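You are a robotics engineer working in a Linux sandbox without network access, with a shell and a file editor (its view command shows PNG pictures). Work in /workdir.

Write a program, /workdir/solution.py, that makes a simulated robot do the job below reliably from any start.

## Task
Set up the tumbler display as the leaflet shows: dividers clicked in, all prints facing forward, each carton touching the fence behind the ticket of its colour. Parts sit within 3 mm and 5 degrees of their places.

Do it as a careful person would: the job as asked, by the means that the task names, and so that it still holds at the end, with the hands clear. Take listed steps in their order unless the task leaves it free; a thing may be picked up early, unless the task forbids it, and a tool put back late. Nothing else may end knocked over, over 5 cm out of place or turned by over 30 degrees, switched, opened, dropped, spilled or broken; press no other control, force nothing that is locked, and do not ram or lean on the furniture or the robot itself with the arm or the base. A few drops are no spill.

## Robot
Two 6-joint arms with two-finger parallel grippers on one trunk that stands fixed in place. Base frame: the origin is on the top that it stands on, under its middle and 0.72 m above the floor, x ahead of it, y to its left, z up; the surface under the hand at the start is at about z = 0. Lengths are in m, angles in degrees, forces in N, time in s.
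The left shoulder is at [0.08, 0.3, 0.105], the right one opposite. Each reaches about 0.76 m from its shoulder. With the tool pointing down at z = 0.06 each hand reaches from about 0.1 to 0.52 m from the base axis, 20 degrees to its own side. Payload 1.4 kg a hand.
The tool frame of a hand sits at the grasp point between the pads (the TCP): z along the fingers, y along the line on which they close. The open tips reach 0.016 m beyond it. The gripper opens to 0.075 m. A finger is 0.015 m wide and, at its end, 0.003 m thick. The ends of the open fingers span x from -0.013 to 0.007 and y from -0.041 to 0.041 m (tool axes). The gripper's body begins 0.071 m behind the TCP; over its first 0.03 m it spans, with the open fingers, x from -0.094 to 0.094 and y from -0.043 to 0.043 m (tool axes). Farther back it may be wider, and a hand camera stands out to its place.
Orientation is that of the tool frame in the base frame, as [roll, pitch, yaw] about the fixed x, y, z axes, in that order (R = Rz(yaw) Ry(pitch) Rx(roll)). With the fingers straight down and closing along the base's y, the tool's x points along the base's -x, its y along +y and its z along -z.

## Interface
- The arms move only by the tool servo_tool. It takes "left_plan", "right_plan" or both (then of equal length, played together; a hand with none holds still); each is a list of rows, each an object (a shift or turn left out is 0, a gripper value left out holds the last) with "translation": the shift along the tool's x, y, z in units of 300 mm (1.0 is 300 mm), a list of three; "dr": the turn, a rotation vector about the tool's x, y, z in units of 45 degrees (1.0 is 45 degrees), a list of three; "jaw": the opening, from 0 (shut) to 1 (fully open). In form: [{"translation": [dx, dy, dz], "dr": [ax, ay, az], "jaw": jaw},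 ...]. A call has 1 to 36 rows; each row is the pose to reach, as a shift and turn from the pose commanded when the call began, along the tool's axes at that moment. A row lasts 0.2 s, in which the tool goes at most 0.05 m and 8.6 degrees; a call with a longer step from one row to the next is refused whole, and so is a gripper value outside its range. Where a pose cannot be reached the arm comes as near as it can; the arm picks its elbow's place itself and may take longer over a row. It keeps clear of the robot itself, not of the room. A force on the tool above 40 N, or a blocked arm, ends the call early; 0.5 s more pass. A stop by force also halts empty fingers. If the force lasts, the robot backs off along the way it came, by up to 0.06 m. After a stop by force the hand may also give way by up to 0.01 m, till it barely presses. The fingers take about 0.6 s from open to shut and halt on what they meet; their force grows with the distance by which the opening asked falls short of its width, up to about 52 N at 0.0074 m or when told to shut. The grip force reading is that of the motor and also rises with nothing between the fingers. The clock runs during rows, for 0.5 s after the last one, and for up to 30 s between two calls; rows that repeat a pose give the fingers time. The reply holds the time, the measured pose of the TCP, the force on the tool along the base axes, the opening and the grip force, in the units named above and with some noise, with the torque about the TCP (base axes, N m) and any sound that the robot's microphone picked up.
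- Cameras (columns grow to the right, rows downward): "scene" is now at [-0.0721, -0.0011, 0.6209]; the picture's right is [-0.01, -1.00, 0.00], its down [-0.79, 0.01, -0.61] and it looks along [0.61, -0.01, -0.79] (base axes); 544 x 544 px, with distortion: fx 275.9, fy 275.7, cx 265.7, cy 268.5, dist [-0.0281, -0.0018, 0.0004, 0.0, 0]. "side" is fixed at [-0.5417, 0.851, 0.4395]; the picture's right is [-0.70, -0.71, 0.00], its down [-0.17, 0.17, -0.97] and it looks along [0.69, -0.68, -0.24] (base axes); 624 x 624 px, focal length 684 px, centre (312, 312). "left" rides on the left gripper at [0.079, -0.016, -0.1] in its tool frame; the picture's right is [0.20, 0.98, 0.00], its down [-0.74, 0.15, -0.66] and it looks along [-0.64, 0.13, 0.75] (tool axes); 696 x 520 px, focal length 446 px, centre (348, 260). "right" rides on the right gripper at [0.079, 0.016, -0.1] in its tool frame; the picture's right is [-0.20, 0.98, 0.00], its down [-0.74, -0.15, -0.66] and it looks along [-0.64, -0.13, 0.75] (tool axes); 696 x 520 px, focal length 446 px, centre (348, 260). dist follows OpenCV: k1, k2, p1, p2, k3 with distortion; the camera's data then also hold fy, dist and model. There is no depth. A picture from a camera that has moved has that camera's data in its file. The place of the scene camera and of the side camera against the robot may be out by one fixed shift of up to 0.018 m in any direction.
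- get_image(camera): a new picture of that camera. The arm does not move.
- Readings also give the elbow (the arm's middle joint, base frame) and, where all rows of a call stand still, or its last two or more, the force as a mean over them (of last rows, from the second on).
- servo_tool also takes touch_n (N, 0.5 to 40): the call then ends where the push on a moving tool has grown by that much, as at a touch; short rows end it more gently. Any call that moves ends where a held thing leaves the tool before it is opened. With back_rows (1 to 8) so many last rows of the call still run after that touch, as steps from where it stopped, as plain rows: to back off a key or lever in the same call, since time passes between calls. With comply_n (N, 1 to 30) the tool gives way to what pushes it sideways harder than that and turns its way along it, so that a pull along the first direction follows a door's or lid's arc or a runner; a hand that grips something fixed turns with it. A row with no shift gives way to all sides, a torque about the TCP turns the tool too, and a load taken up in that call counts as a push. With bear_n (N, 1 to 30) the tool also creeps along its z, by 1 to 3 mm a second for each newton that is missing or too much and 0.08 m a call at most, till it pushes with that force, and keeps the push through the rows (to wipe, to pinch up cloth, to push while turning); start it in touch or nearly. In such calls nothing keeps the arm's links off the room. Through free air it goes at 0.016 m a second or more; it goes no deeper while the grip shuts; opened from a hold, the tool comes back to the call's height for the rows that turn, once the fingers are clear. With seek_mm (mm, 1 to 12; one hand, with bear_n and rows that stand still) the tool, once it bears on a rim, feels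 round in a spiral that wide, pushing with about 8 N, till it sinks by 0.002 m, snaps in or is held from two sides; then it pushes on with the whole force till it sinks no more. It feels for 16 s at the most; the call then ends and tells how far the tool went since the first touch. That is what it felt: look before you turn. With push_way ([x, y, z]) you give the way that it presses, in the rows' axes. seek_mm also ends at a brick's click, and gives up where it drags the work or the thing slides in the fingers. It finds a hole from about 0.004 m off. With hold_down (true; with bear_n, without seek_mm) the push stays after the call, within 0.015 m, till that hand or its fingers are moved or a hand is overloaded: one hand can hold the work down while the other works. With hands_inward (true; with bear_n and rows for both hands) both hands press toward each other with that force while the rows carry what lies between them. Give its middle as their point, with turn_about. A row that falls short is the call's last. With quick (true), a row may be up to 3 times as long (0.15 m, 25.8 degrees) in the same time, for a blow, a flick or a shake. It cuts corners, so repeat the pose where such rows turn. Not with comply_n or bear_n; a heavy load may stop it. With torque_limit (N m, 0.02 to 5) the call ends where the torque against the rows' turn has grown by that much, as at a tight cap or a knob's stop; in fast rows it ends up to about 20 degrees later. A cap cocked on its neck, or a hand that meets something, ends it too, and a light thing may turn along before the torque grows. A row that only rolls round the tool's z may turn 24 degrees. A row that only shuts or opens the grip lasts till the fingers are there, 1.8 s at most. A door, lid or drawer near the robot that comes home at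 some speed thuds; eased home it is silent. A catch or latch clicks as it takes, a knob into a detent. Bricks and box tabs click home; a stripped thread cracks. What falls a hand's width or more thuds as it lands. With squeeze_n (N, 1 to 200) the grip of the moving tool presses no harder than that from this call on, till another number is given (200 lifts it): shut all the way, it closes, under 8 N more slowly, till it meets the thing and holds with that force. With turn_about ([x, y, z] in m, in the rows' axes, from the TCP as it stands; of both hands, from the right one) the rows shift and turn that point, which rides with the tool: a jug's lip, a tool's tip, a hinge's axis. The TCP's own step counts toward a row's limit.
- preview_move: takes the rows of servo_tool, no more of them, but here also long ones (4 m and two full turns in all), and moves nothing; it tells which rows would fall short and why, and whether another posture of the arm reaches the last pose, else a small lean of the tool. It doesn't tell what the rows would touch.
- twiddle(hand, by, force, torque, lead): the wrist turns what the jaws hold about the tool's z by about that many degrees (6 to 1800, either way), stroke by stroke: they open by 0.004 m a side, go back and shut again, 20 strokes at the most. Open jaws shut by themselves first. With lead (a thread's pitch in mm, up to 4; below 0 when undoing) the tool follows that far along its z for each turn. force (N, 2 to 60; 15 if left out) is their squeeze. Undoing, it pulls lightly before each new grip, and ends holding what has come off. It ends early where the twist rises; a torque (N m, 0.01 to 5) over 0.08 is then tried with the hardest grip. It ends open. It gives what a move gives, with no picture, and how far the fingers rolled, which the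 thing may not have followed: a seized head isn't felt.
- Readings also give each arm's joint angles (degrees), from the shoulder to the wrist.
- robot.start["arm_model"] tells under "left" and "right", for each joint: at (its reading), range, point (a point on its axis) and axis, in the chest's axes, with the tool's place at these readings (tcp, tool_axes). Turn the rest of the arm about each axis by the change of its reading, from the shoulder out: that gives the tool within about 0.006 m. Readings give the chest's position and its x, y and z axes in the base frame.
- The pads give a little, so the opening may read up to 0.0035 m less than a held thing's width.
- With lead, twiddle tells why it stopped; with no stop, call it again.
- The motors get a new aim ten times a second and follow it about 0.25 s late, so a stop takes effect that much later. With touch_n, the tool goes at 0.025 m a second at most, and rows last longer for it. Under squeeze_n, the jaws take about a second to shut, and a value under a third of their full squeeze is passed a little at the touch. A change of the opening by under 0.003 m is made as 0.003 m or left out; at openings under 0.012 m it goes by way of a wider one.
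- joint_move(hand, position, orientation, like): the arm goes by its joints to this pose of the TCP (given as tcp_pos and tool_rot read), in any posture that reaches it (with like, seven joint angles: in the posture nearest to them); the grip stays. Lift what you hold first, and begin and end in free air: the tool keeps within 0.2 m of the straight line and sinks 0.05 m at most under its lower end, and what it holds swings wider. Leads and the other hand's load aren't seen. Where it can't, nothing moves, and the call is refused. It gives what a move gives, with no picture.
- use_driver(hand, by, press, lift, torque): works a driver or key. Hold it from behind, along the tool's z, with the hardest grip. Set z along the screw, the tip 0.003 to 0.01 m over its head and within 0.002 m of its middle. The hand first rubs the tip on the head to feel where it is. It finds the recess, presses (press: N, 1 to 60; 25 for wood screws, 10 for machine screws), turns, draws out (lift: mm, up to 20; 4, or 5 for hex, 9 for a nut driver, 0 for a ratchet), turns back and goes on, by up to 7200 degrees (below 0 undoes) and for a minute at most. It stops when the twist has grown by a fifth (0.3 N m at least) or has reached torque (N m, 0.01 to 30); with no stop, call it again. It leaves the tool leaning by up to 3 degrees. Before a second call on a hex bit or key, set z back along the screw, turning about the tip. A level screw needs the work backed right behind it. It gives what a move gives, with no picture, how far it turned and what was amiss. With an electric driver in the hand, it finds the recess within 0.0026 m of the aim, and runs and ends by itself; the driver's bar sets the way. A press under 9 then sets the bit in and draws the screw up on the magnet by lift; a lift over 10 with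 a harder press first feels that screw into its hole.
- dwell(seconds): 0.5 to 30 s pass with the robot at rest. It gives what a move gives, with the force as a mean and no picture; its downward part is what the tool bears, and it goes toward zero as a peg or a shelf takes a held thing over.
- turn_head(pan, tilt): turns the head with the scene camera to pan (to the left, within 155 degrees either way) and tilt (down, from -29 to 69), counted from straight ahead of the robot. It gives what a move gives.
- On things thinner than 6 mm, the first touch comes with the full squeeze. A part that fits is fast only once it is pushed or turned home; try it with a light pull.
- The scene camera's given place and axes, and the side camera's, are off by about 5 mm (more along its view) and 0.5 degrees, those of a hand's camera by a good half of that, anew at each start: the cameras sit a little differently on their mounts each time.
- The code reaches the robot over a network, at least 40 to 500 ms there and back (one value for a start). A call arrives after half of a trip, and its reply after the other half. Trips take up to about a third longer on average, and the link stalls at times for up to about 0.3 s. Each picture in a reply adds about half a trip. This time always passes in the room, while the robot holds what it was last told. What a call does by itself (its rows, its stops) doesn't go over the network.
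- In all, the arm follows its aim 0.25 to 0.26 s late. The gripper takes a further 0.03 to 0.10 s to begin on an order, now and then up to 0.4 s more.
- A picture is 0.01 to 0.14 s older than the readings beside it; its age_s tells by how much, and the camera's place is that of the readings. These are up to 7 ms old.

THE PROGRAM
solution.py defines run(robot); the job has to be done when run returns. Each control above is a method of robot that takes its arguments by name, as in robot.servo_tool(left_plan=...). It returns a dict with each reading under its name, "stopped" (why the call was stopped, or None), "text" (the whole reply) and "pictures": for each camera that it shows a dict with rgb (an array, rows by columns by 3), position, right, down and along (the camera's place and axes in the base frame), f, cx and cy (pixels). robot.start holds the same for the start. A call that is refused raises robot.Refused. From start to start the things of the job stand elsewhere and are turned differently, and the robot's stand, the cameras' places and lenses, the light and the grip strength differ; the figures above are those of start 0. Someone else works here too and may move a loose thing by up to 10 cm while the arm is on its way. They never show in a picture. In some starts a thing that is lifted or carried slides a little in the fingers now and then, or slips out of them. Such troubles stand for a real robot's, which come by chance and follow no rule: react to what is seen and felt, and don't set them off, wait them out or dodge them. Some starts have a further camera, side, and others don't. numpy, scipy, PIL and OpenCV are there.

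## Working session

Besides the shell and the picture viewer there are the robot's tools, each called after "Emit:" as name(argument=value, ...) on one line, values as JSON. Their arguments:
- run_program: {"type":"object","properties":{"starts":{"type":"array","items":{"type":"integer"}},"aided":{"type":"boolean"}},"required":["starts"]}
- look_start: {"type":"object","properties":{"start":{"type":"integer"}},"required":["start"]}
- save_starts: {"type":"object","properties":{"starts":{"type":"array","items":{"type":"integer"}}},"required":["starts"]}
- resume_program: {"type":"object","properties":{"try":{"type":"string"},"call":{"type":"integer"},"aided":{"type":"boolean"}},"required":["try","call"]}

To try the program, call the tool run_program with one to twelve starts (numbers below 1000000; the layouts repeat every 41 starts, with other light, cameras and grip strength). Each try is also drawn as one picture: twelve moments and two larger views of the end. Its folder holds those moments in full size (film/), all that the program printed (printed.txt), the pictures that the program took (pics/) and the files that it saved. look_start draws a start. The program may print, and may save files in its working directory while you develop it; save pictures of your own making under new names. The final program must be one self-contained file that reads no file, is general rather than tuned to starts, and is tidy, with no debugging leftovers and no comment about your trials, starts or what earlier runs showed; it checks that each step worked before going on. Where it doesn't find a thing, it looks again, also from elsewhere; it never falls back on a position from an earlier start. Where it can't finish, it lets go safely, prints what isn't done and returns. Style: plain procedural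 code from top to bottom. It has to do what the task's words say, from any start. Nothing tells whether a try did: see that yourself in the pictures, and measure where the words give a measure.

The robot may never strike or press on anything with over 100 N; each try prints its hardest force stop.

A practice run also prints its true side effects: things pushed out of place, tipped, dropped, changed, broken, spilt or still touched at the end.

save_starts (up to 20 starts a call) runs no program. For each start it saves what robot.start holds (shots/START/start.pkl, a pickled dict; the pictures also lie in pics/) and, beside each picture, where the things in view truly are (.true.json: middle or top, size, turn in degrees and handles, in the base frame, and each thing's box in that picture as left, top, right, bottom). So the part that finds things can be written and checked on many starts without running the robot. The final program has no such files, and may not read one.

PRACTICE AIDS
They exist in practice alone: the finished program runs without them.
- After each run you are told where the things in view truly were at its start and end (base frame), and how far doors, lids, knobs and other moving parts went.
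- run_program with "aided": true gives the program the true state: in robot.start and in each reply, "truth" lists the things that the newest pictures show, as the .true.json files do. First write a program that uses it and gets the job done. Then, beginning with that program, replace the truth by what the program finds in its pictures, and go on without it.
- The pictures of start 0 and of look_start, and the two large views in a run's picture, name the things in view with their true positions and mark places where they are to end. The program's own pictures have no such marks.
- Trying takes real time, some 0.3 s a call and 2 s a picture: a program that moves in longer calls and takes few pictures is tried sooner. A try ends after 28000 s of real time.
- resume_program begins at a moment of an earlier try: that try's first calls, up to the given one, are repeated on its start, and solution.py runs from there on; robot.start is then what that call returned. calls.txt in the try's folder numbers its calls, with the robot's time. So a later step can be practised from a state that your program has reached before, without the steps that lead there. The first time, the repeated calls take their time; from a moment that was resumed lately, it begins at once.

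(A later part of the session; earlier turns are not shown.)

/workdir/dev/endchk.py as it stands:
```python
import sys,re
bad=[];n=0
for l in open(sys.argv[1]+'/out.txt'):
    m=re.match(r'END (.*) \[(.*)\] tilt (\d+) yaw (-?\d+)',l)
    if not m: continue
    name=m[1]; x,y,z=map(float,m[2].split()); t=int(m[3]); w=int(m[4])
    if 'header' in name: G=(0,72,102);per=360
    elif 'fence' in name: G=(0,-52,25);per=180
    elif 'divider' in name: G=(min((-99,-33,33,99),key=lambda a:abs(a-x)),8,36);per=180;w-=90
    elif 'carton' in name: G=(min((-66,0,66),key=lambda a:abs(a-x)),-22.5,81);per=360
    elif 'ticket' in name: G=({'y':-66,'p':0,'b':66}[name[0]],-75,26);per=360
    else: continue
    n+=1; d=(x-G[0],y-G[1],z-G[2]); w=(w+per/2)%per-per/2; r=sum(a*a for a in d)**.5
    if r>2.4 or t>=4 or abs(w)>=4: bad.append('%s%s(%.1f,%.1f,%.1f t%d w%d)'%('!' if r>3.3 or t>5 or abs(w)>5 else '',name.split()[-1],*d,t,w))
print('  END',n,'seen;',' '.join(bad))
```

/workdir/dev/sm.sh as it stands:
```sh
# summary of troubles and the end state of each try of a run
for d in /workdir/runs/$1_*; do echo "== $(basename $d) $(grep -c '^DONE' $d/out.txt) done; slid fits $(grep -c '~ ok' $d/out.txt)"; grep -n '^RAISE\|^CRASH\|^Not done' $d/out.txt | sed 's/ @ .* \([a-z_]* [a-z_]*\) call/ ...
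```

```bash
cd /workdir; grep -n "RAISE\|spare\|gripped\|PLAN\|DONE\|stopped\|DRAG\|NUDGE" runs/061_start2999/out.txt | cut -c1-220; bash dev/sm.sh 061 | tail -20
```

```text
3:  stopped: None ['right hand out of reach, approached as far as the arm can: row 1 (row 1: joint 4 at its end (1 is at the shoulder); short by 0.023 m and 1.0 degrees)']
15:PLAN ticket 2 -66 0.49358046316980675 right [0.0 0.0 36.2 | -0.0 -172.5 -0.0]
27:  gripped 0.0022 [0.4 -1.1 0.0 | -0.4 -0.1 0.3]
291:DONE ticket 2 [-0.0 -0.0 0.7 | 0.7 -0.1 -0.0]
295:PLAN ticket 1 0 0.5187609628416172 right [0.0 0.0 36.2 | -0.0 -172.5 -0.0]
302:  gripped 0.0022 [1.3 -0.6 0.6 | -0.1 0.3 0.1]
479:DONE ticket 1 [-0.3 -0.3 0.5 | 1.8 0.1 0.1]
484:DRAG right header [-75.0 0.0 160.0 | -176.5 0.0 35.1] 7 of 7 [288.0 -283.7 -0.1 | 0.0 0.0 110.7] [308.0 -423.7 0.0 | 0.0 0.0 110.7]
510:  gripped 0.0032 [0.5 -0.0 -0.8 | -0.1 -0.1 0.0]
527:DRAG right header [-75.0 0.0 160.0 | -176.5 0.0 35.1] 7 of 7 [278.2 -277.2 -0.1 | 0.0 0.0 114.6] [308.0 -423.7 0.0 | 0.0 0.0 110.7]
551:  gripped 0.0032 [0.3 -0.4 -0.9 | 0.1 -0.1 0.1]
566:DRAG right header [-75.0 0.0 160.0 | -176.5 0.0 35.1] 7 of 7 [280.2 -283.7 -0.1 | 0.0 0.0 113.6] [308.0 -423.7 0.0 | 0.0 0.0 110.7]
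590:  gripped 0.0032 [0.6 -0.6 1.1 | -0.1 0.0 -0.2]
607:DRAG right header [-75.0 0.0 160.0 | -176.5 0.0 35.1] 4 of 4 [280.6 -284.1 -0.1 | 0.0 0.0 113.4] [300.6 -364.1 0.0 | 0.0 0.0 113.4]
631:  gripped 0.0032 [0.1 -0.5 -0.1 | -0.3 -0.2 0.2]
649:DRAG right header [-75.0 0.0 160.0 | -176.5 0.0 35.1] 2 of 2 [271.8 -321.9 -0.1 | 0.0 0.0 99.3] [300.6 -364.1 0.0 | 0.0 0.0 113.4]
673:  gripped 0.0032 [0.1 -0.4 -0.1 | -0.1 -0.0 0.2]
687:PLAN ticket 3 66 -0.06726143000371243 right [24.0 0.0 35.0 | -0.0 -145.0 -0.0]
693:    spare [0.0 0.0 3.0] [-2.3 0.2]
698:    spare [0.0 0.0 5.0] [-3.6 0.6]
699:    spare [0.0 0.0 7.0] [-5.5 0.5]
700:    spare [0.0 0.0 8.0] [-6.7 0.1]
703:    spare [0.0 0.0 9.0] [-7.1 0.6]
704:    spare [0.0 0.0 9.0] [-7.3 0.3]
705:    spare [-2.0 1.5 8.0] [-8.4 0.0]
706:  gripped 0.0026 [-2.5 3.7 0.4 | 8.2 0.2 0.1]
990:DONE ticket 3 [-0.6 -0.5 0.9 | 1.6 -0.5 0.1]
== 061_start2999 3 done; slid fits 0
  END 12 seen; !carton(1.5,3.8,0.0 t0 w2)
```

```bash
cd /workdir; sed -n 480,690p runs/061_start2999/out.txt | grep -v "travel\|arrive\|standoff" | cut -c1-200 | grep -v "right \(divider\|ticket\|fence\|pink\|blue\|yellow\)" | head -130
```

```text
    v109 scene deck ok 0.53/381 z=0.2 [0.0 -0.1 0.0 | 0.0 0.0 0.0]
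    v109 scene leaflet stand ok 0.86/329 z=0.4 [0.0 0.0 -0.0 | 0.0 0.0 -0.0]
  deck ease [0.11] 0.47169574889014537
   candidate [308.0 -423.7 0.0 | 0.0 0.0 110.7] [0.87 0.87 -0.03 1.00]
DRAG right header [-75.0 0.0 160.0 | -176.5 0.0 35.1] 7 of 7 [288.0 -283.7 -0.1 | 0.0 0.0 110.7] [308.0 -423.7 0.0 | 0.0 0.0 110.7]
    v110 right deck MISS 0.00/0 z=0.0 [0.0 0.0 0.0 | -0.0 -0.0 0.0]
    offlook misses the deck
    v111 right header ok 0.97/64 z=0.6 [0.9 1.5 -2.2 | 0.3 -0.1 -0.1]
    offlook deck [-0.6 -1.0 2.4] base [7.1 0.5 2.8] bias [-0.3 -0.4 -1.3 0.4 -1.1 -3.0]
    v112 right deck MISS 0.00/0 z=0.0 [0.0 0.0 0.0 | -0.0 0.0 0.0]
    v112 right header ok 0.98/97 z=2.3 [-11.5 -3.4 3.4 | -1.3 0.8 0.0]
    v113 right deck MISS 0.87/11 z=0.9 [3.3 0.2 0.1 | 0.1 -0.3 0.0]
    v113 right header ok 0.96/97 z=1.0 [-2.2 0.5 0.1 | 0.1 0.2 -0.2]
  gripped 0.0032 [0.5 -0.0 -0.8 | -0.1 -0.1 0.0]
    v114 scene deck ok 0.56/370 z=0.6 [-6.0 1.2 0.0 | -0.0 0.0 -1.0]
    v115 right deck MISS 0.71/15 z=0.7 [1.6 2.0 -0.9 | 0.2 -0.1 -0.1]
  drag 1 [37.5 -14.1 -0.1 | 0.0 -0.0 0.3] lag [-31.2 -12.8 12.7 | -0.0 0.0 -0.0] grip [-9.0 -3.5 2.8 | -3.3 5.1 -0.1] 0.0038 [ 2.1 17.1  6.6]
    v116 scene deck MISS 0.50/350 z=1.2 [-12.2 -2.4 -0.0 | -0.0 0.0 -0.4]
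    v117 right deck ok 0.82/33 z=0.6 [1.4 -4.0 0.1 | -0.2 -0.1 2.4]
  drag 1 [52.4 -9.7 -0.1 | 0.0 -0.0 4.0] lag [-61.6 -26.8 25.1 | 0.2 -0.0 0.6] grip [-20.8 -15.4 7.2 | -4.2 11.1 2.4] 0.0035 [ 2.  17.8 11.5]
    v118 scene deck MISS 0.49/338 z=1.5 [-16.6 0.5 -0.0 | -0.0 -0.0 -2.6]
    v119 right deck ok 0.73/55 z=1.3 [-12.2 -0.6 0.9 | -0.1 0.0 -0.0]
  drag 1 [43.4 -8.7 -0.1 | 0.0 -0.0 4.0] lag [-99.3 -50.0 40.2 | 2.8 -0.2 6.8] grip [-12.8 -17.3 4.6 | -4.8 12.6 2.6] 0.0035 [ 2.7 18.4  9.8]
    v120 scene deck MISS 0.49/334 z=0.7 [-6.6 -0.9 0.0 | -0.0 -0.0 -2.6]
    v121 right deck ok 0.70/48 z=0.4 [1.9 -0.2 0.2 | 0.1 0.1 0.1]
  drag 1 [46.9 -7.2 -0.1 | 0.0 -0.0 3.9] lag [-95.9 -55.7 38.6 | 3.5 -0.3 8.4] grip [-16.9 -18.5 6.8 | -5.1 13.7 2.9] 0.0035 [ 3.2 20.1  9.1]
  MOVED ('yellow price ticket', -2) [-66.0 -74.3 0.0] -> [-65.6 -73.7 4.0] v 121
  MOVED ('pink price ticket', 0) [0.1 -75.0 0.0] -> [-0.3 -74.3 3.0] v 121
    v122 scene deck MISS 0.51/373 z=0.9 [-6.4 -0.6 -0.0 | 0.0 0.0 -1.2]
    v123 right deck MISS 0.00/0 z=0.0 [0.0 -0.0 0.0 | 0.0 0.0 0.0]
DRAG right header [-75.0 0.0 160.0 | -176.5 0.0 35.1] 7 of 7 [278.2 -277.2 -0.1 | 0.0 0.0 114.6] [308.0 -423.7 0.0 | 0.0 0.0 110.7]
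    v124 right deck MISS 0.62/16 z=0.3 [1.7 -0.3 0.2 | -0.1 -0.1 -0.7]
    offlook misses the deck
    v125 right header ok 0.99/98 z=0.3 [0.3 1.4 -0.8 | 0.1 0.0 -0.7]
    offlook deck [-4.3 -0.8 -0.7] base [5.2 5.3 0.2] bias [-0.3 -0.5 -0.8 1.1 -1.7 -2.8]
    v126 right deck MISS 0.97/8 z=0.8 [-2.0 0.8 0.7 | 0.0 0.2 -0.0]
    v126 right header ok 0.96/94 z=1.4 [-2.7 -0.5 0.2 | -0.2 0.1 -0.6]
    v127 right deck MISS 0.89/11 z=0.4 [-0.1 0.8 -0.3 | 0.1 -0.0 -0.0]
    v127 right header ok 0.95/98 z=0.8 [-2.3 0.3 -0.7 | 0.0 0.1 0.0]
  gripped 0.0032 [0.3 -0.4 -0.9 | 0.1 -0.1 0.1]
    v128 scene deck ok 0.57/354 z=1.3 [-14.4 1.8 -0.0 | 0.0 0.0 -1.4]
    v129 right deck MISS 0.81/12 z=0.8 [4.2 2.1 -0.7 | 0.1 -0.2 -0.1]
  drag 1 [40.5 -8.3 -0.1 | 0.0 -0.0 2.6] lag [-32.7 -10.9 13.3 | 1.0 -0.1 2.5] grip [-4.4 -2.2 0.8 | -3.0 5.1 -0.4] 0.0038 [ 0.6 11.7  9.1]
    v130 scene deck ok 0.55/342 z=1.2 [-12.0 -2.4 -0.0 | -0.0 0.0 -0.8]
    v131 right deck MISS 0.67/40 z=1.3 [4.1 -4.3 1.2 | -0.4 0.0 0.9]
  drag 1 [39.1 -8.6 -0.1 | 0.0 -0.0 1.7] lag [-54.8 -23.6 22.1 | 1.6 -0.1 4.0] grip [-7.3 -7.3 1.5 | -4.7 10.9 -0.3] 0.0035 [ 3.4 19.4 12. ]
    v132 scene deck MISS 0.54/333 z=0.2 [-0.4 -2.2 0.0 | -0.0 -0.0 -0.4]
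    v133 right deck ok 0.72/56 z=0.6 [-4.3 -2.3 0.1 | -0.1 0.1 2.4]
  drag 1 [44.5 -6.6 -0.1 | 0.0 -0.0 4.3] lag [-84.9 -33.7 34.3 | 1.9 -0.1 4.5] grip [-10.7 -15.9 2.8 | -4.9 15.6 2.6] 0.0035 [ 0.5 21.6  9.3]
    v134 scene deck MISS 0.53/329 z=0.5 [1.5 -1.4 0.0 | -0.0 -0.0 -2.8]
    v135 right deck ok 0.70/59 z=0.6 [-3.8 -0.6 0.4 | -0.2 0.0 0.4]
  drag 1 [41.5 -5.7 -0.1 | 0.0 -0.0 4.3] lag [-107.5 -55.1 43.1 | 4.2 -0.3 10.0] grip [-7.2 -15.9 1.0 | -4.9 15.7 3.0] 0.0035 [ 3.8 16.1 11.8]
    v136 scene deck ok 0.57/354 z=0.5 [-1.4 -1.1 -0.0 | 0.0 0.0 -1.4]
    v137 right deck MISS 0.74/8 z=1.3 [5.4 5.5 -2.4 | 0.3 -0.5 -0.2]
DRAG right header [-75.0 0.0 160.0 | -176.5 0.0 35.1] 7 of 7 [280.2 -283.7 -0.1 | 0.0 0.0 113.6] [308.0 -423.7 0.0 | 0.0 0.0 110.7]
    v138 right deck MISS 0.00/0 z=0.0 [0.0 0.0 0.0 | 0.0 0.0 0.0]
    offlook misses the deck
    v139 right header ok 0.98/48 z=0.8 [5.3 -1.6 -0.1 | -0.3 -0.1 0.2]
    offlook deck [-4.9 0.1 0.4] base [6.7 2.0 1.5] bias [-0.4 -0.5 -0.7 1.3 -1.4 -2.7]
    v140 right deck MISS 0.00/0 z=0.0 [0.0 -0.0 0.0 | -0.0 -0.0 0.0]
    v140 right header ok 0.97/93 z=0.7 [-2.1 2.1 -0.7 | 0.0 -0.3 0.2]
    v141 right deck MISS 0.94/9 z=0.9 [3.0 1.6 -0.3 | 0.2 -0.2 -0.0]
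    v141 right header ok 0.96/97 z=1.0 [-2.3 0.9 0.1 | 0.0 0.1 -0.2]
  gripped 0.0032 [0.6 -0.6 1.1 | -0.1 0.0 -0.2]
    v142 scene deck ok 0.58/347 z=0.5 [-4.9 2.1 -0.0 | 0.0 0.0 -0.6]
    v143 right deck MISS 0.70/15 z=1.1 [3.0 2.4 -0.9 | 0.2 -0.2 -0.3]
  drag 1 [39.7 -7.6 -0.1 | 0.0 -0.0 2.7] lag [-29.9 -11.3 11.9 | 1.0 -0.1 2.4] grip [-8.5 -1.9 2.8 | -2.8 4.7 0.3] 0.0038 [ 1.2 13.   6.5]
    v144 scene deck MISS 0.54/320 z=1.3 [-12.5 -2.6 -0.0 | -0.0 0.0 -0.9]
    v145 right deck ok 0.76/35 z=1.0 [-7.2 -4.7 1.3 | -0.3 0.4 1.0]
  drag 1 [46.0 -8.1 -0.1 | 0.0 -0.0 3.7] lag [-58.8 -24.9 23.4 | 1.9 -0.2 4.6] grip [-14.4 -12.2 6.1 | -3.8 11.2 2.1] 0.0035 [ 2.5 17.3  9.5]
    v146 scene deck ok 0.54/319 z=0.6 [-5.0 -0.6 -0.0 | -0.0 -0.0 -2.1]
    v147 right deck ok 0.75/38 z=1.5 [3.0 -2.2 1.0 | -0.2 -0.1 1.0]
  drag 1 [46.1 -7.3 -0.1 | 0.0 -0.0 1.6] lag [-93.3 -45.0 36.9 | 3.4 -0.3 8.3] grip [-20.4 -14.7 8.8 | -4.7 13.9 1.6] 0.0035 [ 1.5 19.7  9.2]
    v148 scene deck MISS 0.53/325 z=1.1 [-10.5 -0.9 0.0 | -0.0 -0.0 -0.5]
    v149 right deck ok 0.74/40 z=0.2 [1.8 0.2 0.3 | -0.0 -0.0 0.8]
  drag 1 [49.6 -6.1 -0.1 | 0.0 -0.0 2.5] lag [-113.9 -41.5 45.5 | 2.6 -0.2 6.2] grip [-22.0 -14.3 9.6 | -4.4 14.3 2.3] 0.0035 [ 2.  13.4  9.1]
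    v150 scene deck ok 0.56/353 z=1.8 [-9.9 -0.4 0.0 | 0.0 0.0 0.2]
    v151 right deck MISS 0.67/8 z=0.8 [3.6 -0.6 -1.5 | 0.0 -0.2 0.1]
  deck ease [0.10] 0.4400552154344066
   candidate [300.6 -364.1 0.0 | 0.0 0.0 113.4] [0.87 0.87 -0.03 1.00]
DRAG right header [-75.0 0.0 160.0 | -176.5 0.0 35.1] 4 of 4 [280.6 -284.1 -0.1 | 0.0 0.0 113.4] [300.6 -364.1 0.0 | 0.0 0.0 113.4]
    v152 right deck MISS 0.61/11 z=1.0 [3.9 5.1 -1.1 | 0.4 -0.5 -0.1]
    offlook misses the deck
    v153 right header ok 0.99/88 z=1.2 [2.1 4.0 -2.2 | 0.3 0.2 -0.7]
    offlook deck [-4.6 -2.9 0.6] base [7.8 -0.7 3.0] bias [-0.5 -0.2 -0.6 0.9 -1.7 -2.3]
    v154 right deck MISS 0.91/9 z=0.5 [-1.5 -0.1 0.7 | -0.0 0.1 -0.0]
    v154 right header ok 0.97/93 z=0.8 [-2.4 -1.4 0.7 | -0.2 0.1 -0.1]
    v155 right deck MISS 0.82/12 z=0.8 [0.8 2.0 -0.6 | 0.2 -0.1 -0.0]
    v155 right header ok 0.96/97 z=0.7 [-1.5 0.7 -0.5 | -0.0 0.1 -0.0]
  gripped 0.0032 [0.1 -0.5 -0.1 | -0.3 -0.2 0.2]
    v156 scene deck ok 0.55/351 z=0.3 [0.7 1.4 -0.0 | -0.0 0.0 1.6]
    v157 right deck MISS 0.72/11 z=0.9 [2.6 1.7 -0.8 | 0.2 -0.3 -0.0]
  drag 1 [37.8 -4.5 -0.1 | 0.0 0.0 18.3] lag [-5.0 -27.6 0.9 | 5.3 -0.5 13.0] grip [-0.6 -8.1 0.2 | -1.4 0.9 3.7] 0.0042 [4.4 4.9 0.3]
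    v158 scene deck ok 0.56/302 z=0.7 [-3.9 3.5 0.0 | 0.0 -0.0 -2.6]
    v159 right deck MISS 0.78/19 z=0.7 [-2.1 1.1 0.2 | 0.1 0.3 -0.1]
  drag 1 [16.2 11.3 -0.1 | 0.0 0.0 6.5] lag [-4.3 -55.7 -0.5 | 10.0 -1.0 24.4] grip [-1.5 -4.7 0.0 | 0.4 1.7 4.4] 0.0045 [6.3 2.9 7. ]
    v160 scene deck ok 0.58/262 z=2.2 [-20.1 0.4 0.0 | 0.0 -0.0 -4.9]
    v161 right deck MISS 0.72/33 z=0.7 [-2.3 -0.7 0.5 | -0.1 0.1 -0.6]
  drag 2 [28.1 -3.5 -0.1 | 0.0 -0.0 -9.1] lag [-44.4 -7.5 17.8 | 4.3 -0.4 10.6] grip [-6.5 1.7 2.1 | -1.8 9.8 0.7] 0.0038 [ 5.4  9.  12.9]
    v162 scene deck ok 0.60/262 z=1.0 [-7.5 -6.1 0.0 | 0.0 0.0 0.4]
    v163 right deck MISS 0.62/42 z=0.8 [-1.4 -1.4 -0.2 | 0.1 -0.0 -0.6]
  drag 3 [51.1 8.4 -0.1 | 0.0 -0.0 -15.5] lag [-84.2 36.0 35.9 | -2.2 0.2 -5.4] grip [-11.5 7.1 5.0 | 1.8 14.3 -1.3] 0.0035 [-4.3 15.9 11.2]
    v164 scene deck ok 0.60/261 z=0.5 [-4.2 -2.2 0.0 | 0.0 0.0 -1.2]
    v165 right deck MISS 0.65/44 z=0.8 [1.0 -3.3 1.6 | -0.5 -0.0 0.2]
  drag 3 [50.3 11.0 -0.1 | 0.0 -0.0 -14.8] lag [-104.5 71.3 45.7 | -4.5 0.4 -11.1] grip [-10.7 13.3 4.5 | 2.9 14.8 -3.7] 0.0035 [-9.5 11.6 12.4]
    v166 scene deck ok 0.57/316 z=0.4 [0.2 -1.3 0.0 | 0.0 0.0 0.7]
    v167 right deck MISS 0.00/0 z=0.0 [-0.0 0.0 0.0 | 0.0 0.0 0.0]
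DRAG right header [-75.0 0.0 160.0 | -176.5 0.0 35.1] 2 of 2 [271.8 -321.9 -0.1 | 0.0 0.0 99.3] [300.6 -364.1 0.0 | 0.0 0.0 113.4]
    v168 right deck MISS 0.00/0 z=0.0 [-0.0 0.0 0.0 | -0.0 -0.0 -0.0]
    offlook misses the deck
    v169 right header ok 0.95/63 z=2.9 [-3.5 -2.6 -2.8 | 1.3 -0.0 -0.3]
    offlook deck [3.2 7.3 2.4] base [-0.2 1.7 0.4] bias [-0.7 -0.7 -1.4 1.5 -2.6 -2.5]
    v170 right deck MISS 0.00/0 z=0.0 [-0.0 -0.0 0.0 | 0.0 0.0 0.0]
    v170 right header ok 0.96/93 z=1.0 [1.5 2.8 0.7 | 0.2 -0.3 -0.0]
    v171 right deck MISS 0.81/9 z=1.2 [4.1 -0.7 0.9 | -0.1 -0.4 0.1]
    v171 right header ok 0.95/97 z=1.2 [-0.9 1.0 0.9 | 0.0 0.1 -0.2]
  gripped 0.0032 [0.1 -0.4 -0.1 | -0.1 -0.0 0.2]
    v172 scene deck ok 0.65/273 z=1.3 [-12.0 -3.5 0.0 | 0.0 -0.0 -2.0]
    v173 right deck MISS 0.68/24 z=1.5 [3.3 -3.4 0.8 | -0.2 -0.3 0.4]
  drag 1 [49.2 12.4 -0.1 | 0.0 -0.0 -13.0] lag [-39.9 29.3 17.5 | -3.7 0.3 -8.9] grip [-8.2 7.2 4.9 | 1.0 7.0 -3.8] 0.0038 [-6.1  9.   9.8]
    v174 scene deck ok 0.62/240 z=1.0 [-4.5 2.8 -0.0 | -0.0 0.0 5.2]
    v175 right deck MISS 0.63/28 z=2.1 [2.1 -7.8 1.0 | -0.4 -0.2 0.6]
  drag 1 [34.3 26.8 -0.1 | 0.0 -0.0 -1.5] lag [-71.9 65.5 32.0 | -6.7 0.6 -16.3] grip [-7.9 11.8 4.0 | 4.0 8.1 -2.2] 0.0038 [-14.4   5.1   7.8]
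    v176 scene deck MISS 0.55/239 z=0.7 [-6.4 -1.6 -0.0 | -0.0 0.0 1.7]
    v177 right deck MISS 0.60/33 z=0.8 [-1.9 -6.0 1.1 | -0.3 0.2 2.3]
  drag 1 [34.9 29.6 -0.1 | 0.0 -0.0 -0.1] lag [-70.7 71.0 31.7 | -2.1 0.2 -5.1] grip [-15.6 19.3 5.0 | 5.7 10.3 -3.5] 0.0042 [-18.6   5.7   8.2]
  MOVED ('yellow price ticket', -2) [-65.6 -73.7 4.0] -> [-66.3 -75.1 0.0] v 177
    v178 scene deck ok 0.59/250 z=0.9 [-7.9 -4.4 -0.0 | -0.0 0.0 2.9]
    v179 right deck MISS 0.88/10 z=0.7 [1.0 -3.5 0.6 | -0.3 -0.0 0.4]
  deck ease [0.34] 0.8202786982831767
```

```bash
cd /workdir; cat dev/mv2.py; python3 dev/mv2.py 061_start2999:109 061_start2999:120 061_start2999:134 061_start2999:113 061_start2999:121 061_start2999:135
```

```text
import sys,cv2,numpy as np
# usage: mv2.py RUN:n[:x0,y0,x1,y1] ...
ims=[]
for a in sys.argv[1:]:
    p=a.split(':'); i=cv2.imread(f'/workdir/runs/{p[0]}/v{int(p[1]):03d}.jpg')
    if len(p)>2: x0,y0,x1,y1=map(int,p[2].split(',')); i=i[y0:y1,x0:x1]
    s=min(520/i.shape[0],696/i.shape[1]); i=cv2.resize(i,None,fx=s,fy=s,interpolation=cv2.INTER_CUBIC)
    o=np.zeros((520,696,3),'u1'); o[:i.shape[0],:i.shape[1]]=i[:520,:696]; ims.append(o)
c=1 if len(ims)==1 else 2 if len(ims)<=4 else 3
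while len(ims)%c: ims.append(ims[0]*0)
im=np.vstack([np.hstack(ims[i:i+c]) for i in range(0,len(ims),c)])
if im.shape[1]>1600: im=cv2.resize(im,None,fx=1600/im.shape[1],fy=1600/im.shape[1],interpolation=cv2.INTER_AREA)
cv2.imwrite('/workdir/pics/a.png',im)
```

View /workdir/pics/a.png

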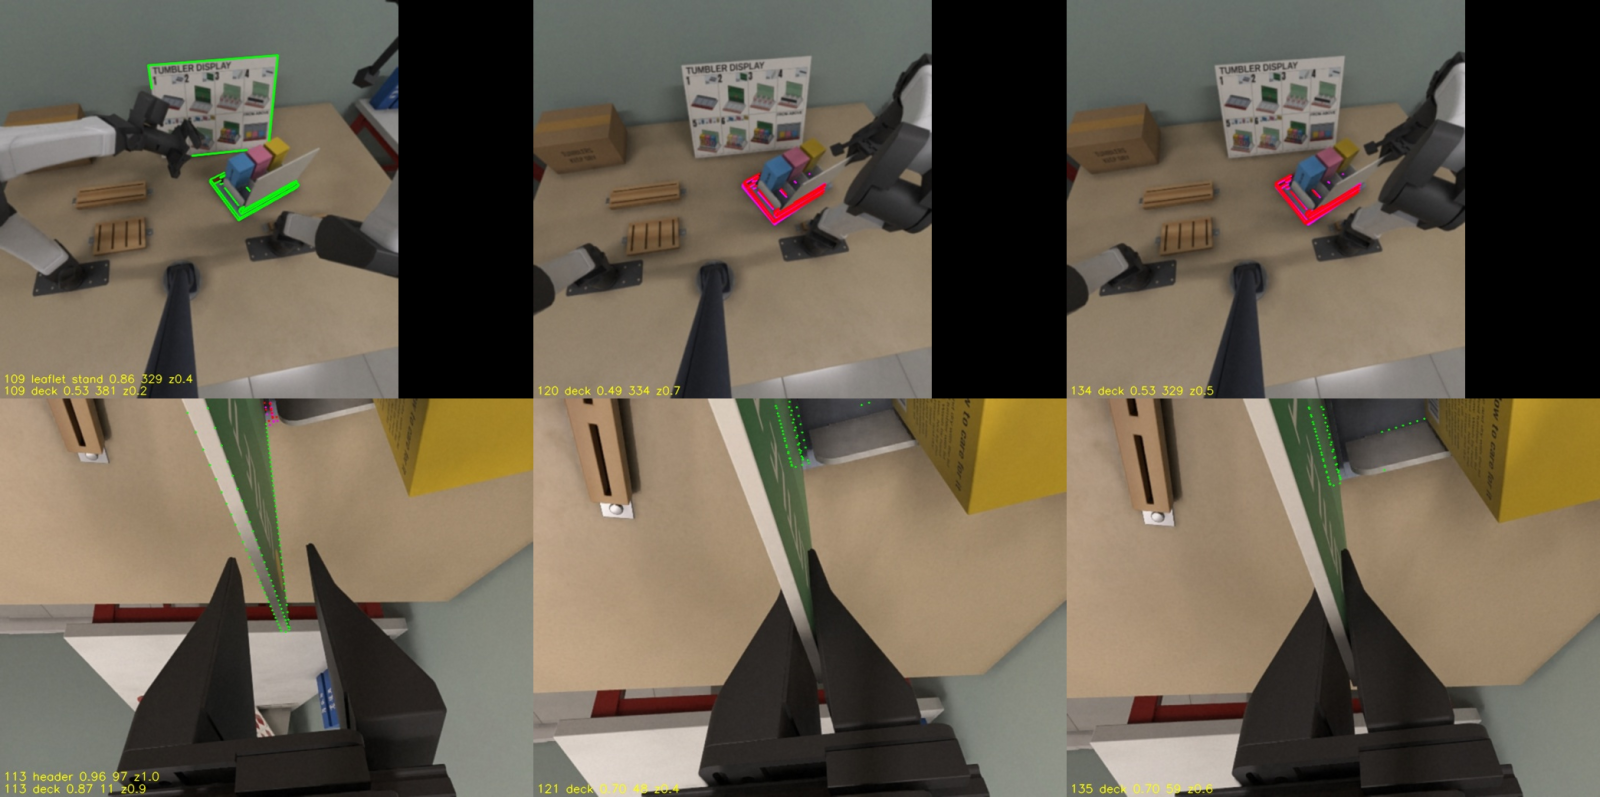

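```bash
cd /workdir; grep -h "DRAG\|  drag" runs/060_start2999/out.txt | cut -c1-200; for r in runs/05[0-6]_*; do [ -f $r/out.txt ] && echo $r $(grep "DRAG\|DONE" $r/out.txt | awk '{ if ($1=="DRAG") printf "[%s] ", substr($3,1,1); else printf "%s ", substr($2,1,2)}'); done
```

```text
DRAG right header [80.0 0.0 80.0 | -0.0 -145.0 -0.0] 4 of 4 [284.6 -285.5 -0.1 | 0.0 -0.0 110.3] [304.6 -365.5 0.0 | 0.0 0.0 110.3]
  drag 2 [49.4 -3.8 -0.1 | 0.0 -0.0 2.2] lag [33.0 1.2 22.5 | -0.0 0.0 0.0] grip [7.1 -2.1 6.0 | -0.3 -3.6 -0.2] 0.0032 [-11.   19.5  12.5]
  drag 2 [21.5 -9.4 -0.1 | 0.0 -0.0 3.3] lag [50.5 3.7 34.3 | -2.2 0.1 3.2] grip [12.0 -2.2 9.9 | -0.7 -3.6 0.2] 0.0032 [-14.3  22.9  14.1]
  drag 2 [10.1 -9.9 -0.1 | 0.0 -0.0 3.1] lag [38.3 14.5 25.7 | -4.5 0.2 6.5] grip [14.9 -2.0 11.0 | -0.8 -3.8 0.6] 0.0035 [-10.3  19.8  11.3]
  drag 3 [4.9 -10.5 -0.1 | 0.0 -0.0 2.4] lag [46.7 28.9 31.0 | -5.9 0.2 8.7] grip [14.5 -0.8 11.5 | -0.2 -3.8 1.6] 0.0038 [-7.3 20.9 11.6]
  drag 3 [4.7 -10.0 -0.1 | 0.0 -0.0 2.4] lag [28.5 29.8 18.6 | -6.7 0.3 9.9] grip [14.3 -1.6 11.4 | -0.6 -4.0 1.7] 0.0038 [-7.3 21.8 10.7]
  drag 3 [4.1 -8.9 -0.1 | 0.0 -0.0 2.4] lag [28.5 36.7 18.4 | -7.9 0.3 11.6] grip [13.9 -1.5 11.7 | -0.6 -4.2 2.2] 0.0038 [-5.4 23.5  9.2]
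  drag 3 [4.1 -7.1 -0.1 | 0.0 -0.0 2.4] lag [27.6 42.0 17.6 | -9.1 0.4 13.4] grip [13.3 -2.1 12.4 | -1.0 -4.3 2.3] 0.0042 [ 1.  22.4 10.7]
  drag 3 [3.0 -5.0 -0.1 | 0.0 -0.0 2.5] lag [26.8 44.9 17.0 | -10.4 0.4 15.3] grip [11.6 -2.9 12.8 | -1.6 -4.3 3.6] 0.0051 [-1.9 13.3  7.4]
runs/050_start285 [2] [2] [2] [2] [2] [2] [2] fe
runs/051_start253 [d] [d] he di di di di fe ye pi bl ti ti ti pi
runs/051_start285 [d] [d] he di di di di fe ye pi bl ti
runs/051_start286 [d] he di di di di fe ye pi bl ti ti ti bl
runs/052_start285 [h] [h] [h] [h] [h] [h] [h] [h] ti
runs/054_start3005 [d] [d] [d] [d] [d] [d] [d] [d] he di di di di fe ye pi bl ti ti ti
runs/054_start3007 [d] [d] [d] [d] he di di di di fe ye pi [h] bl ti ti ti
runs/054_start3008 [d] [d] he di di di di fe ye pi bl ti ti ti
runs/055_start285 [d] [d] [d] [d] he di di di di fe ye pi bl ti ti ti
runs/055_start3005 [d] [d] [d] [d] [d] [d] [d] [d] [d] [d] [d] [d] [d] [d] [d] [d] he di di di di [h]
runs/055_start3009 [d] [d] [d] he di di di [h] [h] di fe ye pi bl [h] [h] [h] ti ti ti
runs/056_start2999 [d] [d] he di di di [h] [h] [h] di fe ye pi bl pi [h] [h]
runs/056_start3005 [d] [d] [d] [d] [d] [d] he di di di di fe ye pi
runs/056_start3009 [d] [d] [d] he di di di [h] [h] di fe ye pi bl bl [h] [h] [h] [h] ti ti ti pi ye
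```

```bash
cd /workdir; for r in 056_start3009 056_start2999 054_start3007 055_start3009; do echo $r; awk '/^DRAG/{h=($3=="header")} /^DONE/{printf "%s ", $2} h&&/^DRAG|^  drag/{print}' runs/$r/out.txt | sed 's/ -*0\.[01] | -*0\.[01] -*0\.[01]//g; s/\.[0-9] / /g; s/\.[0-9]\]/]/g' | cut -c1-170; done | head -120
```

```text
056_start3009
header divider divider divider DRAG right header [0 0 160 | -173 0 46] 11 of 13 [284 -100 -95] [244 -100 134]
  drag 1 [-1 12 14] lag [21 21 -12 | 8 -0 15] grip [0 7 -2 | 5 -1 2] 0.0045 [5 3 5]
  drag 2 [14 0 10] lag [29 30 -16 | 15 -0 27] grip [-0 8 -0 | 6 -1 5] 0.0058 [ 5 -2  6]
  drag 3 [5 -13 6] lag [27 4 -15 | 18 -0 31] grip [-0 7 -0 | 5 -1 6] 0.0063 [ 3 -0  5]
  drag 4 [4 -15 4] lag [21 -12 -12 | 18 -0 32] grip [-0 2 -0 | 4 -1 8] 0.007 [0 2 2]
  drag 6 [2 3 1] lag [22 -9 -13 | 22 -1 38] grip [-0 2 -1 | 3 -0 7] 0.0062 [1 0 0]
  drag 8 [-5 8 -0] lag [27 -5 -16 | 20 -0 35] grip [0 4 -2 | 4 -0 7] 0.0061 [ 5 -1  7]
  drag 10 [-20 13 -0] lag [43 2 -24 | 17 -0 30] grip [1 5 -13 | 4 -3 6] 0.0058 [ 9 -3 11]
DRAG right header [-75 0 160 | -176 0 35] 3 of 3 [257 -121 154] [244 -100 134]
  drag 1 [-22 10 9] lag [29 1 -11 | 3 -0 8] grip [7 1 -10 | 3 -6 3] 0.0044 [ 8 -6  7]
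  drag 1 [-10 18 0] lag [57 9 -23 | 6 -0 16] grip [8 7 -11 | 5 -8 2] 0.0044 [ 5 -9  6]
  drag 2 [1 5 0] lag [54 31 -21 | 7 -0 17] grip [6 4 -9 | 4 -8 1] 0.004 [  6 -10   4]
divider fence yellow pink blue blue DRAG right header [-80 0 80 | 171 -0 54] 1 of 17 [241 -104 134] [261 -104 -55]
  drag 0 [-1 -1 -8] lag [-8 13 -5 | 5 0 -7] grip [0 2 -2 | 5 2 0] 0.0042 [-8 -3  1]
  drag 0 [-7 -7 -2] lag [-12 20 -7 | 8 0 -12] grip [1 2 -3 | 5 2 0] 0.0042 [-8 -4  2]
  drag 0 [-7 -8 -2] lag [-0 0 -0 | 6 0 -9] grip [1 2 -3 | 5 2 -0] 0.0043 [ 3 -5  3]
  drag 0 [-7 -8 -2] lag [2 -3 1 | 8 0 -11] grip [2 2 -3 | 5 2 -0] 0.0045 [ 2 -6.   4]
  drag 0 [-7 -8 -2] lag [4 -8 3 | 9 0 -13] grip [3 1 -2 | 5 1 -1] 0.0051 [ 4 -7  5]
  drag 0 [-7 -8 -2] lag [7 -13 4 | 10 0 -15] grip [4 0 -1 | 4 0 -3] 0.006 [ 8 -6  7]
  drag 0 [-7 -8 -2] lag [9 -18 6 | 12 0 -17] grip [4 0 -1 | 4 0 -4] 0.0066 [ 8 -7  7]
DRAG right header [-75 0 160 | -176 0 35] 14 of 16 [251 -101 141] [261 -104 -55]
  drag 1 [-9 -5 -22] lag [-13 21 6 | -7 0 -17] grip [-4 3 1 | -2 3 -8] 0.0062 [-7  2  8]
  drag 1 [-9 -5 -9] lag [-20 45 9 | -15 1 -35] grip [-5 5 2 | -3 3 -9] 0.0071 [-6.  -1  7]
  drag 2 [7 9 0] lag [-30 52 14 | -16 1 -38] grip [-6 9 3 | -2 3 -9] 0.0064 [-7 -3  4]
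  drag 4 [0 2 -4] lag [-30 67 14 | -15 1 -36] grip [-7 11 3 | -2 3 -9] 0.0064 [-4 -5.   4]
  drag 6 [-1 -8 -4] lag [-23 70 12 | -17 1 -40] grip [-8 8 4 | -3 2 -9] 0.0065 [-3 -3  3]
  drag 8 [1 -0 -4] lag [-24 53 12 | -17 1 -41] grip [-10 8 4 | -3 2 -9] 0.0066 [-1 -4  3]
  drag 10 [7 3 -0] lag [-28 61 13 | -17 1 -41] grip [-12 8 5 | -3 2 -8] 0.006 [-0 -1  2. ]
  drag 12 [4 7 -4] lag [-36 59 17 | -15 1 -35] grip [-12 10 4 | -2 2 -9] 0.0062 [ 4.  -3  4. ]
  drag 13 [-3 -4 -2] lag [-34 66 16 | -14 0 -33] grip [-11 9 4 | -2 1 -9] 0.0067 [ 1 -5  1]
DRAG left header [-80 0 100 | 0 105 0] 2 of 2 [255 -102 -77] [261 -104 -55]
  drag 1 [-13 -15 -12] lag [5 -26 -17 | -19 -0 -5] grip [2 -3 -4 | -5 0 1] 0.0043 [9 1.  4]
  drag 1 [-12 -22 -7] lag [1 2 -5 | -19 -0 -5] grip [1 -1 -3 | -7 0 1] 0.0062 [ 1 10.   6. ]
  drag 1 [-12 -22 -7] lag [0 27 -3 | -21 -0 -6] grip [0 1 -3 | -11 0 0] 0.0091 [-1 11  9]
  drag 1 [-12 -22 -7] lag [0 38 -5 | -28 -0 -7] grip [2 4 -2 | -15 1 -2] 0.0122 [-8 15  8]
  drag 1 [-12 -22 -7] lag [1 49 -10 | -34 -1 -9] grip [3 4 -1 | -19 1 -3] 0.0152 [-10  16  11]
  drag 1 [-12 -22 -7] lag [2 59 -15 | -41 -1 -11] grip [3 6 -1 | -23 2 -5] 0.0182 [-11  13  11]
  drag 1 [-12 -22 -7] lag [4 68 -22 | -47 -1 -13] grip [3 8 -0 | -26 2 -6] 0.022 [-13  11  13]
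  drag 1 [-12 -22 -7] lag [6 76 -29 | -54 -1 -14] grip [2 10 -0 | -30 3 -9] 0.0258 [-11   8  13]
DRAG left header [-37 0 160 | 0 150 0] 2 of 2 [235 -107 -61] [261 -104 -55]
  drag 1 [-12 -22 -6] lag [-1 17 0 | -2 -0 -5] grip [1 0 0 | 0 0 -0] 0.0033 [-5  1  2]
  drag 1 [-12 -22 -6] lag [-2 35 0 | -5 -0 -9] grip [1 1 0 | 0 0 -1] 0.0037 [-11   0   0]
  drag 1 [-10 -19 -6] lag [-1 51 -1 | -8 -0 -14] grip [2 5 0 | 0 1 -5] 0.0044 [-9 -4  2]
  drag 1 [-10 -17 -5] lag [2 64 -3 | -10 -0 -19] grip [2 9 1 | 0 1 -7] 0.0052 [-10  -4   2]
  drag 1 [7 8 7] lag [6 74 -6 | -13 -0 -23] grip [2 9 1 | 3 2 -3] 0.0036 [-12.   -3   0]
  drag 1 [11 9 8] lag [-14 52 6 | -2 -0 -5] grip [4 11 0 | 4 2 -2] 0.0034 [-8 -6.   7]
  drag 1 [8 10 6] lag [-15 46 6 | 0 0 1] grip [3 8 0 | 5 4 -0] 0.0037 [-11  -1   2]
  drag 1 [-4 20 -0] lag [-18 36 9 | 2 0 5] grip [1 0 2 | 2 4 0] 0.0038 [-8  0  3]
ticket ticket ticket pink yellow 
056_start2999
header divider divider divider DRAG right header [0 0 160 | -170 0 57] 12 of 14 [323 -98 -87] [263 -118 132]
  drag 1 [-17 29 11] lag [21 29 -17 | 8 0 10] grip [1 4 -0 | 3 -2 0] 0.0042 [12  0  7]
  drag 2 [0 7 8] lag [22 48 -19 | 12 0 16] grip [-1 6 -3 | 5 -0 -0] 0.0045 [ 9 -3  8]
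  drag 3 [18 -17 3] lag [13 30 -10 | 14 0 18] grip [-0 1 1 | 3 1 2] 0.0045 [ 4 -9  8]
  drag 4 [20 -17 11] lag [-9 -16 7 | 13 0 16] grip [-3 1 -0 | 3 2 7] 0.0061 [-3 -9 11. ]
  drag 4 [17 -22 8] lag [-8 -40 7 | 18 0 23] grip [-4 -3 0 | 3 3 9] 0.0074 [-7 -7 13]
  drag 4 [-10 5 -10] lag [-7 -67 7 | 21 0 27] grip [-5 -6 -0 | 1 3 5] 0.0045 [-8 -2 12]
  drag 7 [-23 18 1] lag [16 -32 -11 | 20 0 26] grip [-2 -1 -3 | 3 1 4] 0.0048 [ 1 -0  7]
  drag 8 [-13 2 -0] lag [27 4 -21 | 16 0 21] grip [-1 -1 -5 | 3 0 4] 0.0051 [ 4 -4  6]
  drag 10 [-15 -1 2] lag [43 -6 -33 | 17 0 23] grip [0 -2 -9 | 3 -1 4] 0.0051 [ 7.  -4  7]
DRAG right header [-75 0 160 | -176 0 35] 5 of 5 [278 -121 165] [263 -118 132]
  drag 2 [-15 -4 12] lag [27 -14 -10 | 4 0 10] grip [5 -4 -7 | 1 -4 4] 0.0045 [ 5 -2  4]
  drag 3 [-1 10 5] lag [66 -25 -26 | 11 0 27] grip [5 0 -9 | 3 -5 5] 0.0051 [ 9 -4  7]
DRAG left header [37 -0 160 | -170 0 57] 2 of 2 [258 -127 148] [263 -118 132]
  drag 1 [5 5 9] lag [11 20 -9 | 8 0 11] grip [-1 0 0 | 3 -1 1] 0.0042 [-5 -8  7]
  drag 1 [11 -5 3] lag [3 19 -3 | 9 0 12] grip [-1 0 0 | 3 -0 3] 0.0045 [-7 -1  7]
  drag 1 [10 -7 2] lag [-10 1 8 | 8 0 10] grip [-2 0 0 | 3 1 4] 0.0048 [-9  0  8]
  drag 1 [10 -7 2] lag [-16 -8 13 | 8 0 10] grip [-4 -0 0 | 3 2 5] 0.0051 [-10  10   4]
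  drag 1 [11 -7 2] lag [-21 -15 17 | 9 0 12] grip [-8 -0 0 | 3 3 5] 0.0054 [-8  7  8]
  drag 1 [10 -7 1] lag [-27 -21 22 | 10 0 13] grip [-11 -0 -0 | 3 4 6] 0.0058 [-9  8 10]
  drag 1 [6 -14 -1] lag [-32 -29 26 | 11 0 14] grip [-11 -6 -0 | 1 6 7] 0.0054 [-8 15  9]
  drag 1 [6 -14 -1] lag [-39 -47 32 | 8 0 11] grip [-11 -9 0 | -0 8 7] 0.0051 [-5 19  7]
divider fence yellow pink blue pink DRAG right header [-80 0 80 | 171 -0 54] 10 of 10 [269 -103 131] [289 -303 101]
  drag 1 [25 -11 4] lag [-12 -35 -7 | -5 0 7] grip [-3 -3 -1 | -3 2 -0] 0.0035 [ 5 10  2]
  drag 2 [13 -2 5] lag [-23 -50 -14 | -8 0 11] grip [-3 -3 -2 | -4 2 -0] 0.0035 [ 4 15 -0]
  drag 3 [0 3 -0] lag [-29 -34 -19 | -5 0 8] grip [-1 -3 -3 | -3 2 -0] 0.0035 [ 1 13 -0]
  drag 5 [12 -1 -0] lag [-41 -17 -27 | -1 0 2] grip [-3 -2 -3 | -2 4 -0] 0.0035 [-1 18 -0]
  drag 6 [7 1 1] lag [-42 -17 -29 | -2 0 3] grip [-3 -3 -3 | -2 5 -0] 0.0035 [-3 17 -2]
DRAG left header [80 -0 80 | -142 0 109] 3 of 3 [264 -237 112] [289 -303 101]
  drag 1 [24 -7 4] lag [-9 -9 35 | 0 -0 0] grip [-1 0 3 | 1 1 1] 0.0035 [-7.  19  8]
  drag 2 [25 5 9] lag [-9 11 34 | 13 -0 3] grip [-1 7 8 | 4 1 0] 0.0042 [-11.   19   9]
054_start3007
header divider divider divider divider fence yellow pink DRAG right header [-80 0 80 | 171 -0 54] 2 of 2 [338 -198 -56] [318 -218 -36]
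blue ticket ticket ticket 
055_start3009
header divider divider divider DRAG right header [0 0 160 | -173 0 46] 11 of 16 [282 -93 -90] [222 -133 109]
  drag 1 [7 10 10] lag [18 21 -11 | 9 0 15] grip [-0 1 0 | 3 -0 2] 0.0043 [ 8 -2  8. ]
  drag 2 [22 -8 8] lag [10 18 -6 | 13 0 23] grip [-1 1 1 | 3 1 6] 0.0056 [ 6 -6 11]
  drag 2 [20 -12 6] lag [-17 -17 10 | 11 0 19] grip [-4 -0 1 | 3 3 7] 0.0063 [ -4 -10  10. ]
  drag 2 [18 -17 3] lag [-25 -35 15 | 13 0 22] grip [-9 -3 1 | 2 5 9] 0.0069 [-7 -7 12]
  drag 3 [-23 8 -8] lag [-5 -67 4 | 18 0 31] grip [-6 -3 0 | 1 3 5] 0.0046 [-5  0  9]
  drag 5 [-24 2 9] lag [13 -22 -7 | 12 0 21] grip [1 -0 -5 | 3 -0 7] 0.0061 [4 3 7. ]
  drag 5 [-18 13 -2] lag [38 -11 -22 | 15 0 26] grip [2 -0 -8 | 3 -2 6] 0.0056 [6 2.  6]
  drag 6 [-7 4 -5] lag [39 4 -23 | 12 0 21] grip [1 0 -6 | 3 -2 4] 0.0046 [ 6 -0  5]
  drag 9 [8 -0 7] lag [42 6 -24 | 16 0 28] grip [0 1 -4 | 3 -1 6] 0.0054 [ 8 -2  7]
  drag 10 [0 1 3] lag [36 -5 -20 | 15 0 26] grip [1 2 -7 | 3 -1 6] 0.0057 [ 5 -2  6]
DRAG right header [-75 0 160 | -176 0 35] 2 of 5 [241 -114 162] [222 -133 109]
  drag 1 [-0 5 19] lag [26 -19 -10 | 7 0 18] grip [4 -4 -7 | 2 -3 7] 0.0058 [ 8 -1  6]
  drag 1 [7 15 4] lag [45 -21 -18 | 13 0 31] grip [3 -0 -5 | 3 -3 8] 0.0062 [ 7 -4  7]
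  drag 1 [8 15 2] lag [11 7 -4 | 8 0 20] grip [2 4 -3 | 4 -3 7] 0.0066 [ 2 -5.   4]
  drag 1 [13 6 -2] lag [4 20 -1 | 8 0 21] grip [-1 5 -0 | 5 -1 6] 0.0059 [-4 -3  1]
  drag 1 [17 -1 -6] lag [-16 27 6 | 6 0 15] grip [-6 7 0 | 5 2 2] 0.0046 [-14   2   0]
  drag 1 [10 7 -1] lag [-41 35 16 | 2 0 6] grip [-7 10 -1 | 6 4 1] 0.0044 [-14.   -0   5. ]
  drag 1 [5 12 1] lag [-42 45 17 | 3 0 8] grip [-8 13 -3 | 8 5 2] 0.0045 [-14  -0   6]
  drag 1 [3 11 1] lag [-40 53 16 | 5 0 12] grip [-10 16 -7 | 9 6 2] 0.0047 [-15   2.   10]
divider fence yellow pink blue DRAG left header [0 0 160 | -170 0 57] 8 of 18 [229 -120 140] [249 -140 -39]
  drag 1 [5 -2 15] lag [17 3 -13 | 10 -0 14] grip [3 1 -2 | 4 -1 3] 0.0046 [-2 -8  6]
  drag 2 [19 -12 14] lag [27 3 -20 | 20 -0 26] grip [5 -0 -1 | 5 -0 7] 0.0064 [-4 -3  5]
  drag 2 [15 -24 6] lag [11 -26 -9 | 21 -0 27] grip [3 -5 -1 | 5 0 9] 0.0068 [-1  0  6]
  drag 2 [14 -23 5] lag [6 -61 -5 | 20 -0 26] grip [1 -8 -1 | 4 2 10] 0.0075 [1 6 4]
  drag 2 [-9 16 -17] lag [4 -82 -3 | 22 -0 29] grip [-4 -12 0 | 1 2 4] 0.0037 [2 7 7]
  drag 4 [-14 31 2] lag [-3 -12 2 | 9 -0 12] grip [0 -2 0 | 5 1 5] 0.0049 [-1.  -2.   3]
  drag 4 [-8 22 -4] lag [9 16 -6 | 11 -0 14] grip [2 2 1 | 5 1 3] 0.0046 [-7  1  0]
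  drag 5 [-4 5 -3] lag [10 25 -7 | 9 -0 12] grip [2 4 -0 | 4 1 1] 0.0043 [-6  0  3]
  drag 7 [-0 7 7] lag [17 33 -12 | 13 -0 17] grip [7 7 -4 | 7 2 4] 0.0043 [-10   5  -0]
DRAG right header [37 0 160 | 0 165 0] 10 of 10 [265 -114 65] [249 -140 -39]
  drag 1 [15 -5 24] lag [-11 -6 3 | 4 -0 18] grip [-2 -3 0 | 3 1 7] 0.0057 [ 0 -0  7]
  drag 1 [5 1 12] lag [-21 -16 5 | 9 -0 36] grip [-5 -2 0 | 2 2 8] 0.0067 [-2 -1  5. ]
  drag 2 [2 -2 4] lag [-27 -36 7 | 11 -0 43] grip [-5 -1 1 | 3 1 9] 0.0076 [-3 -0  1]
```

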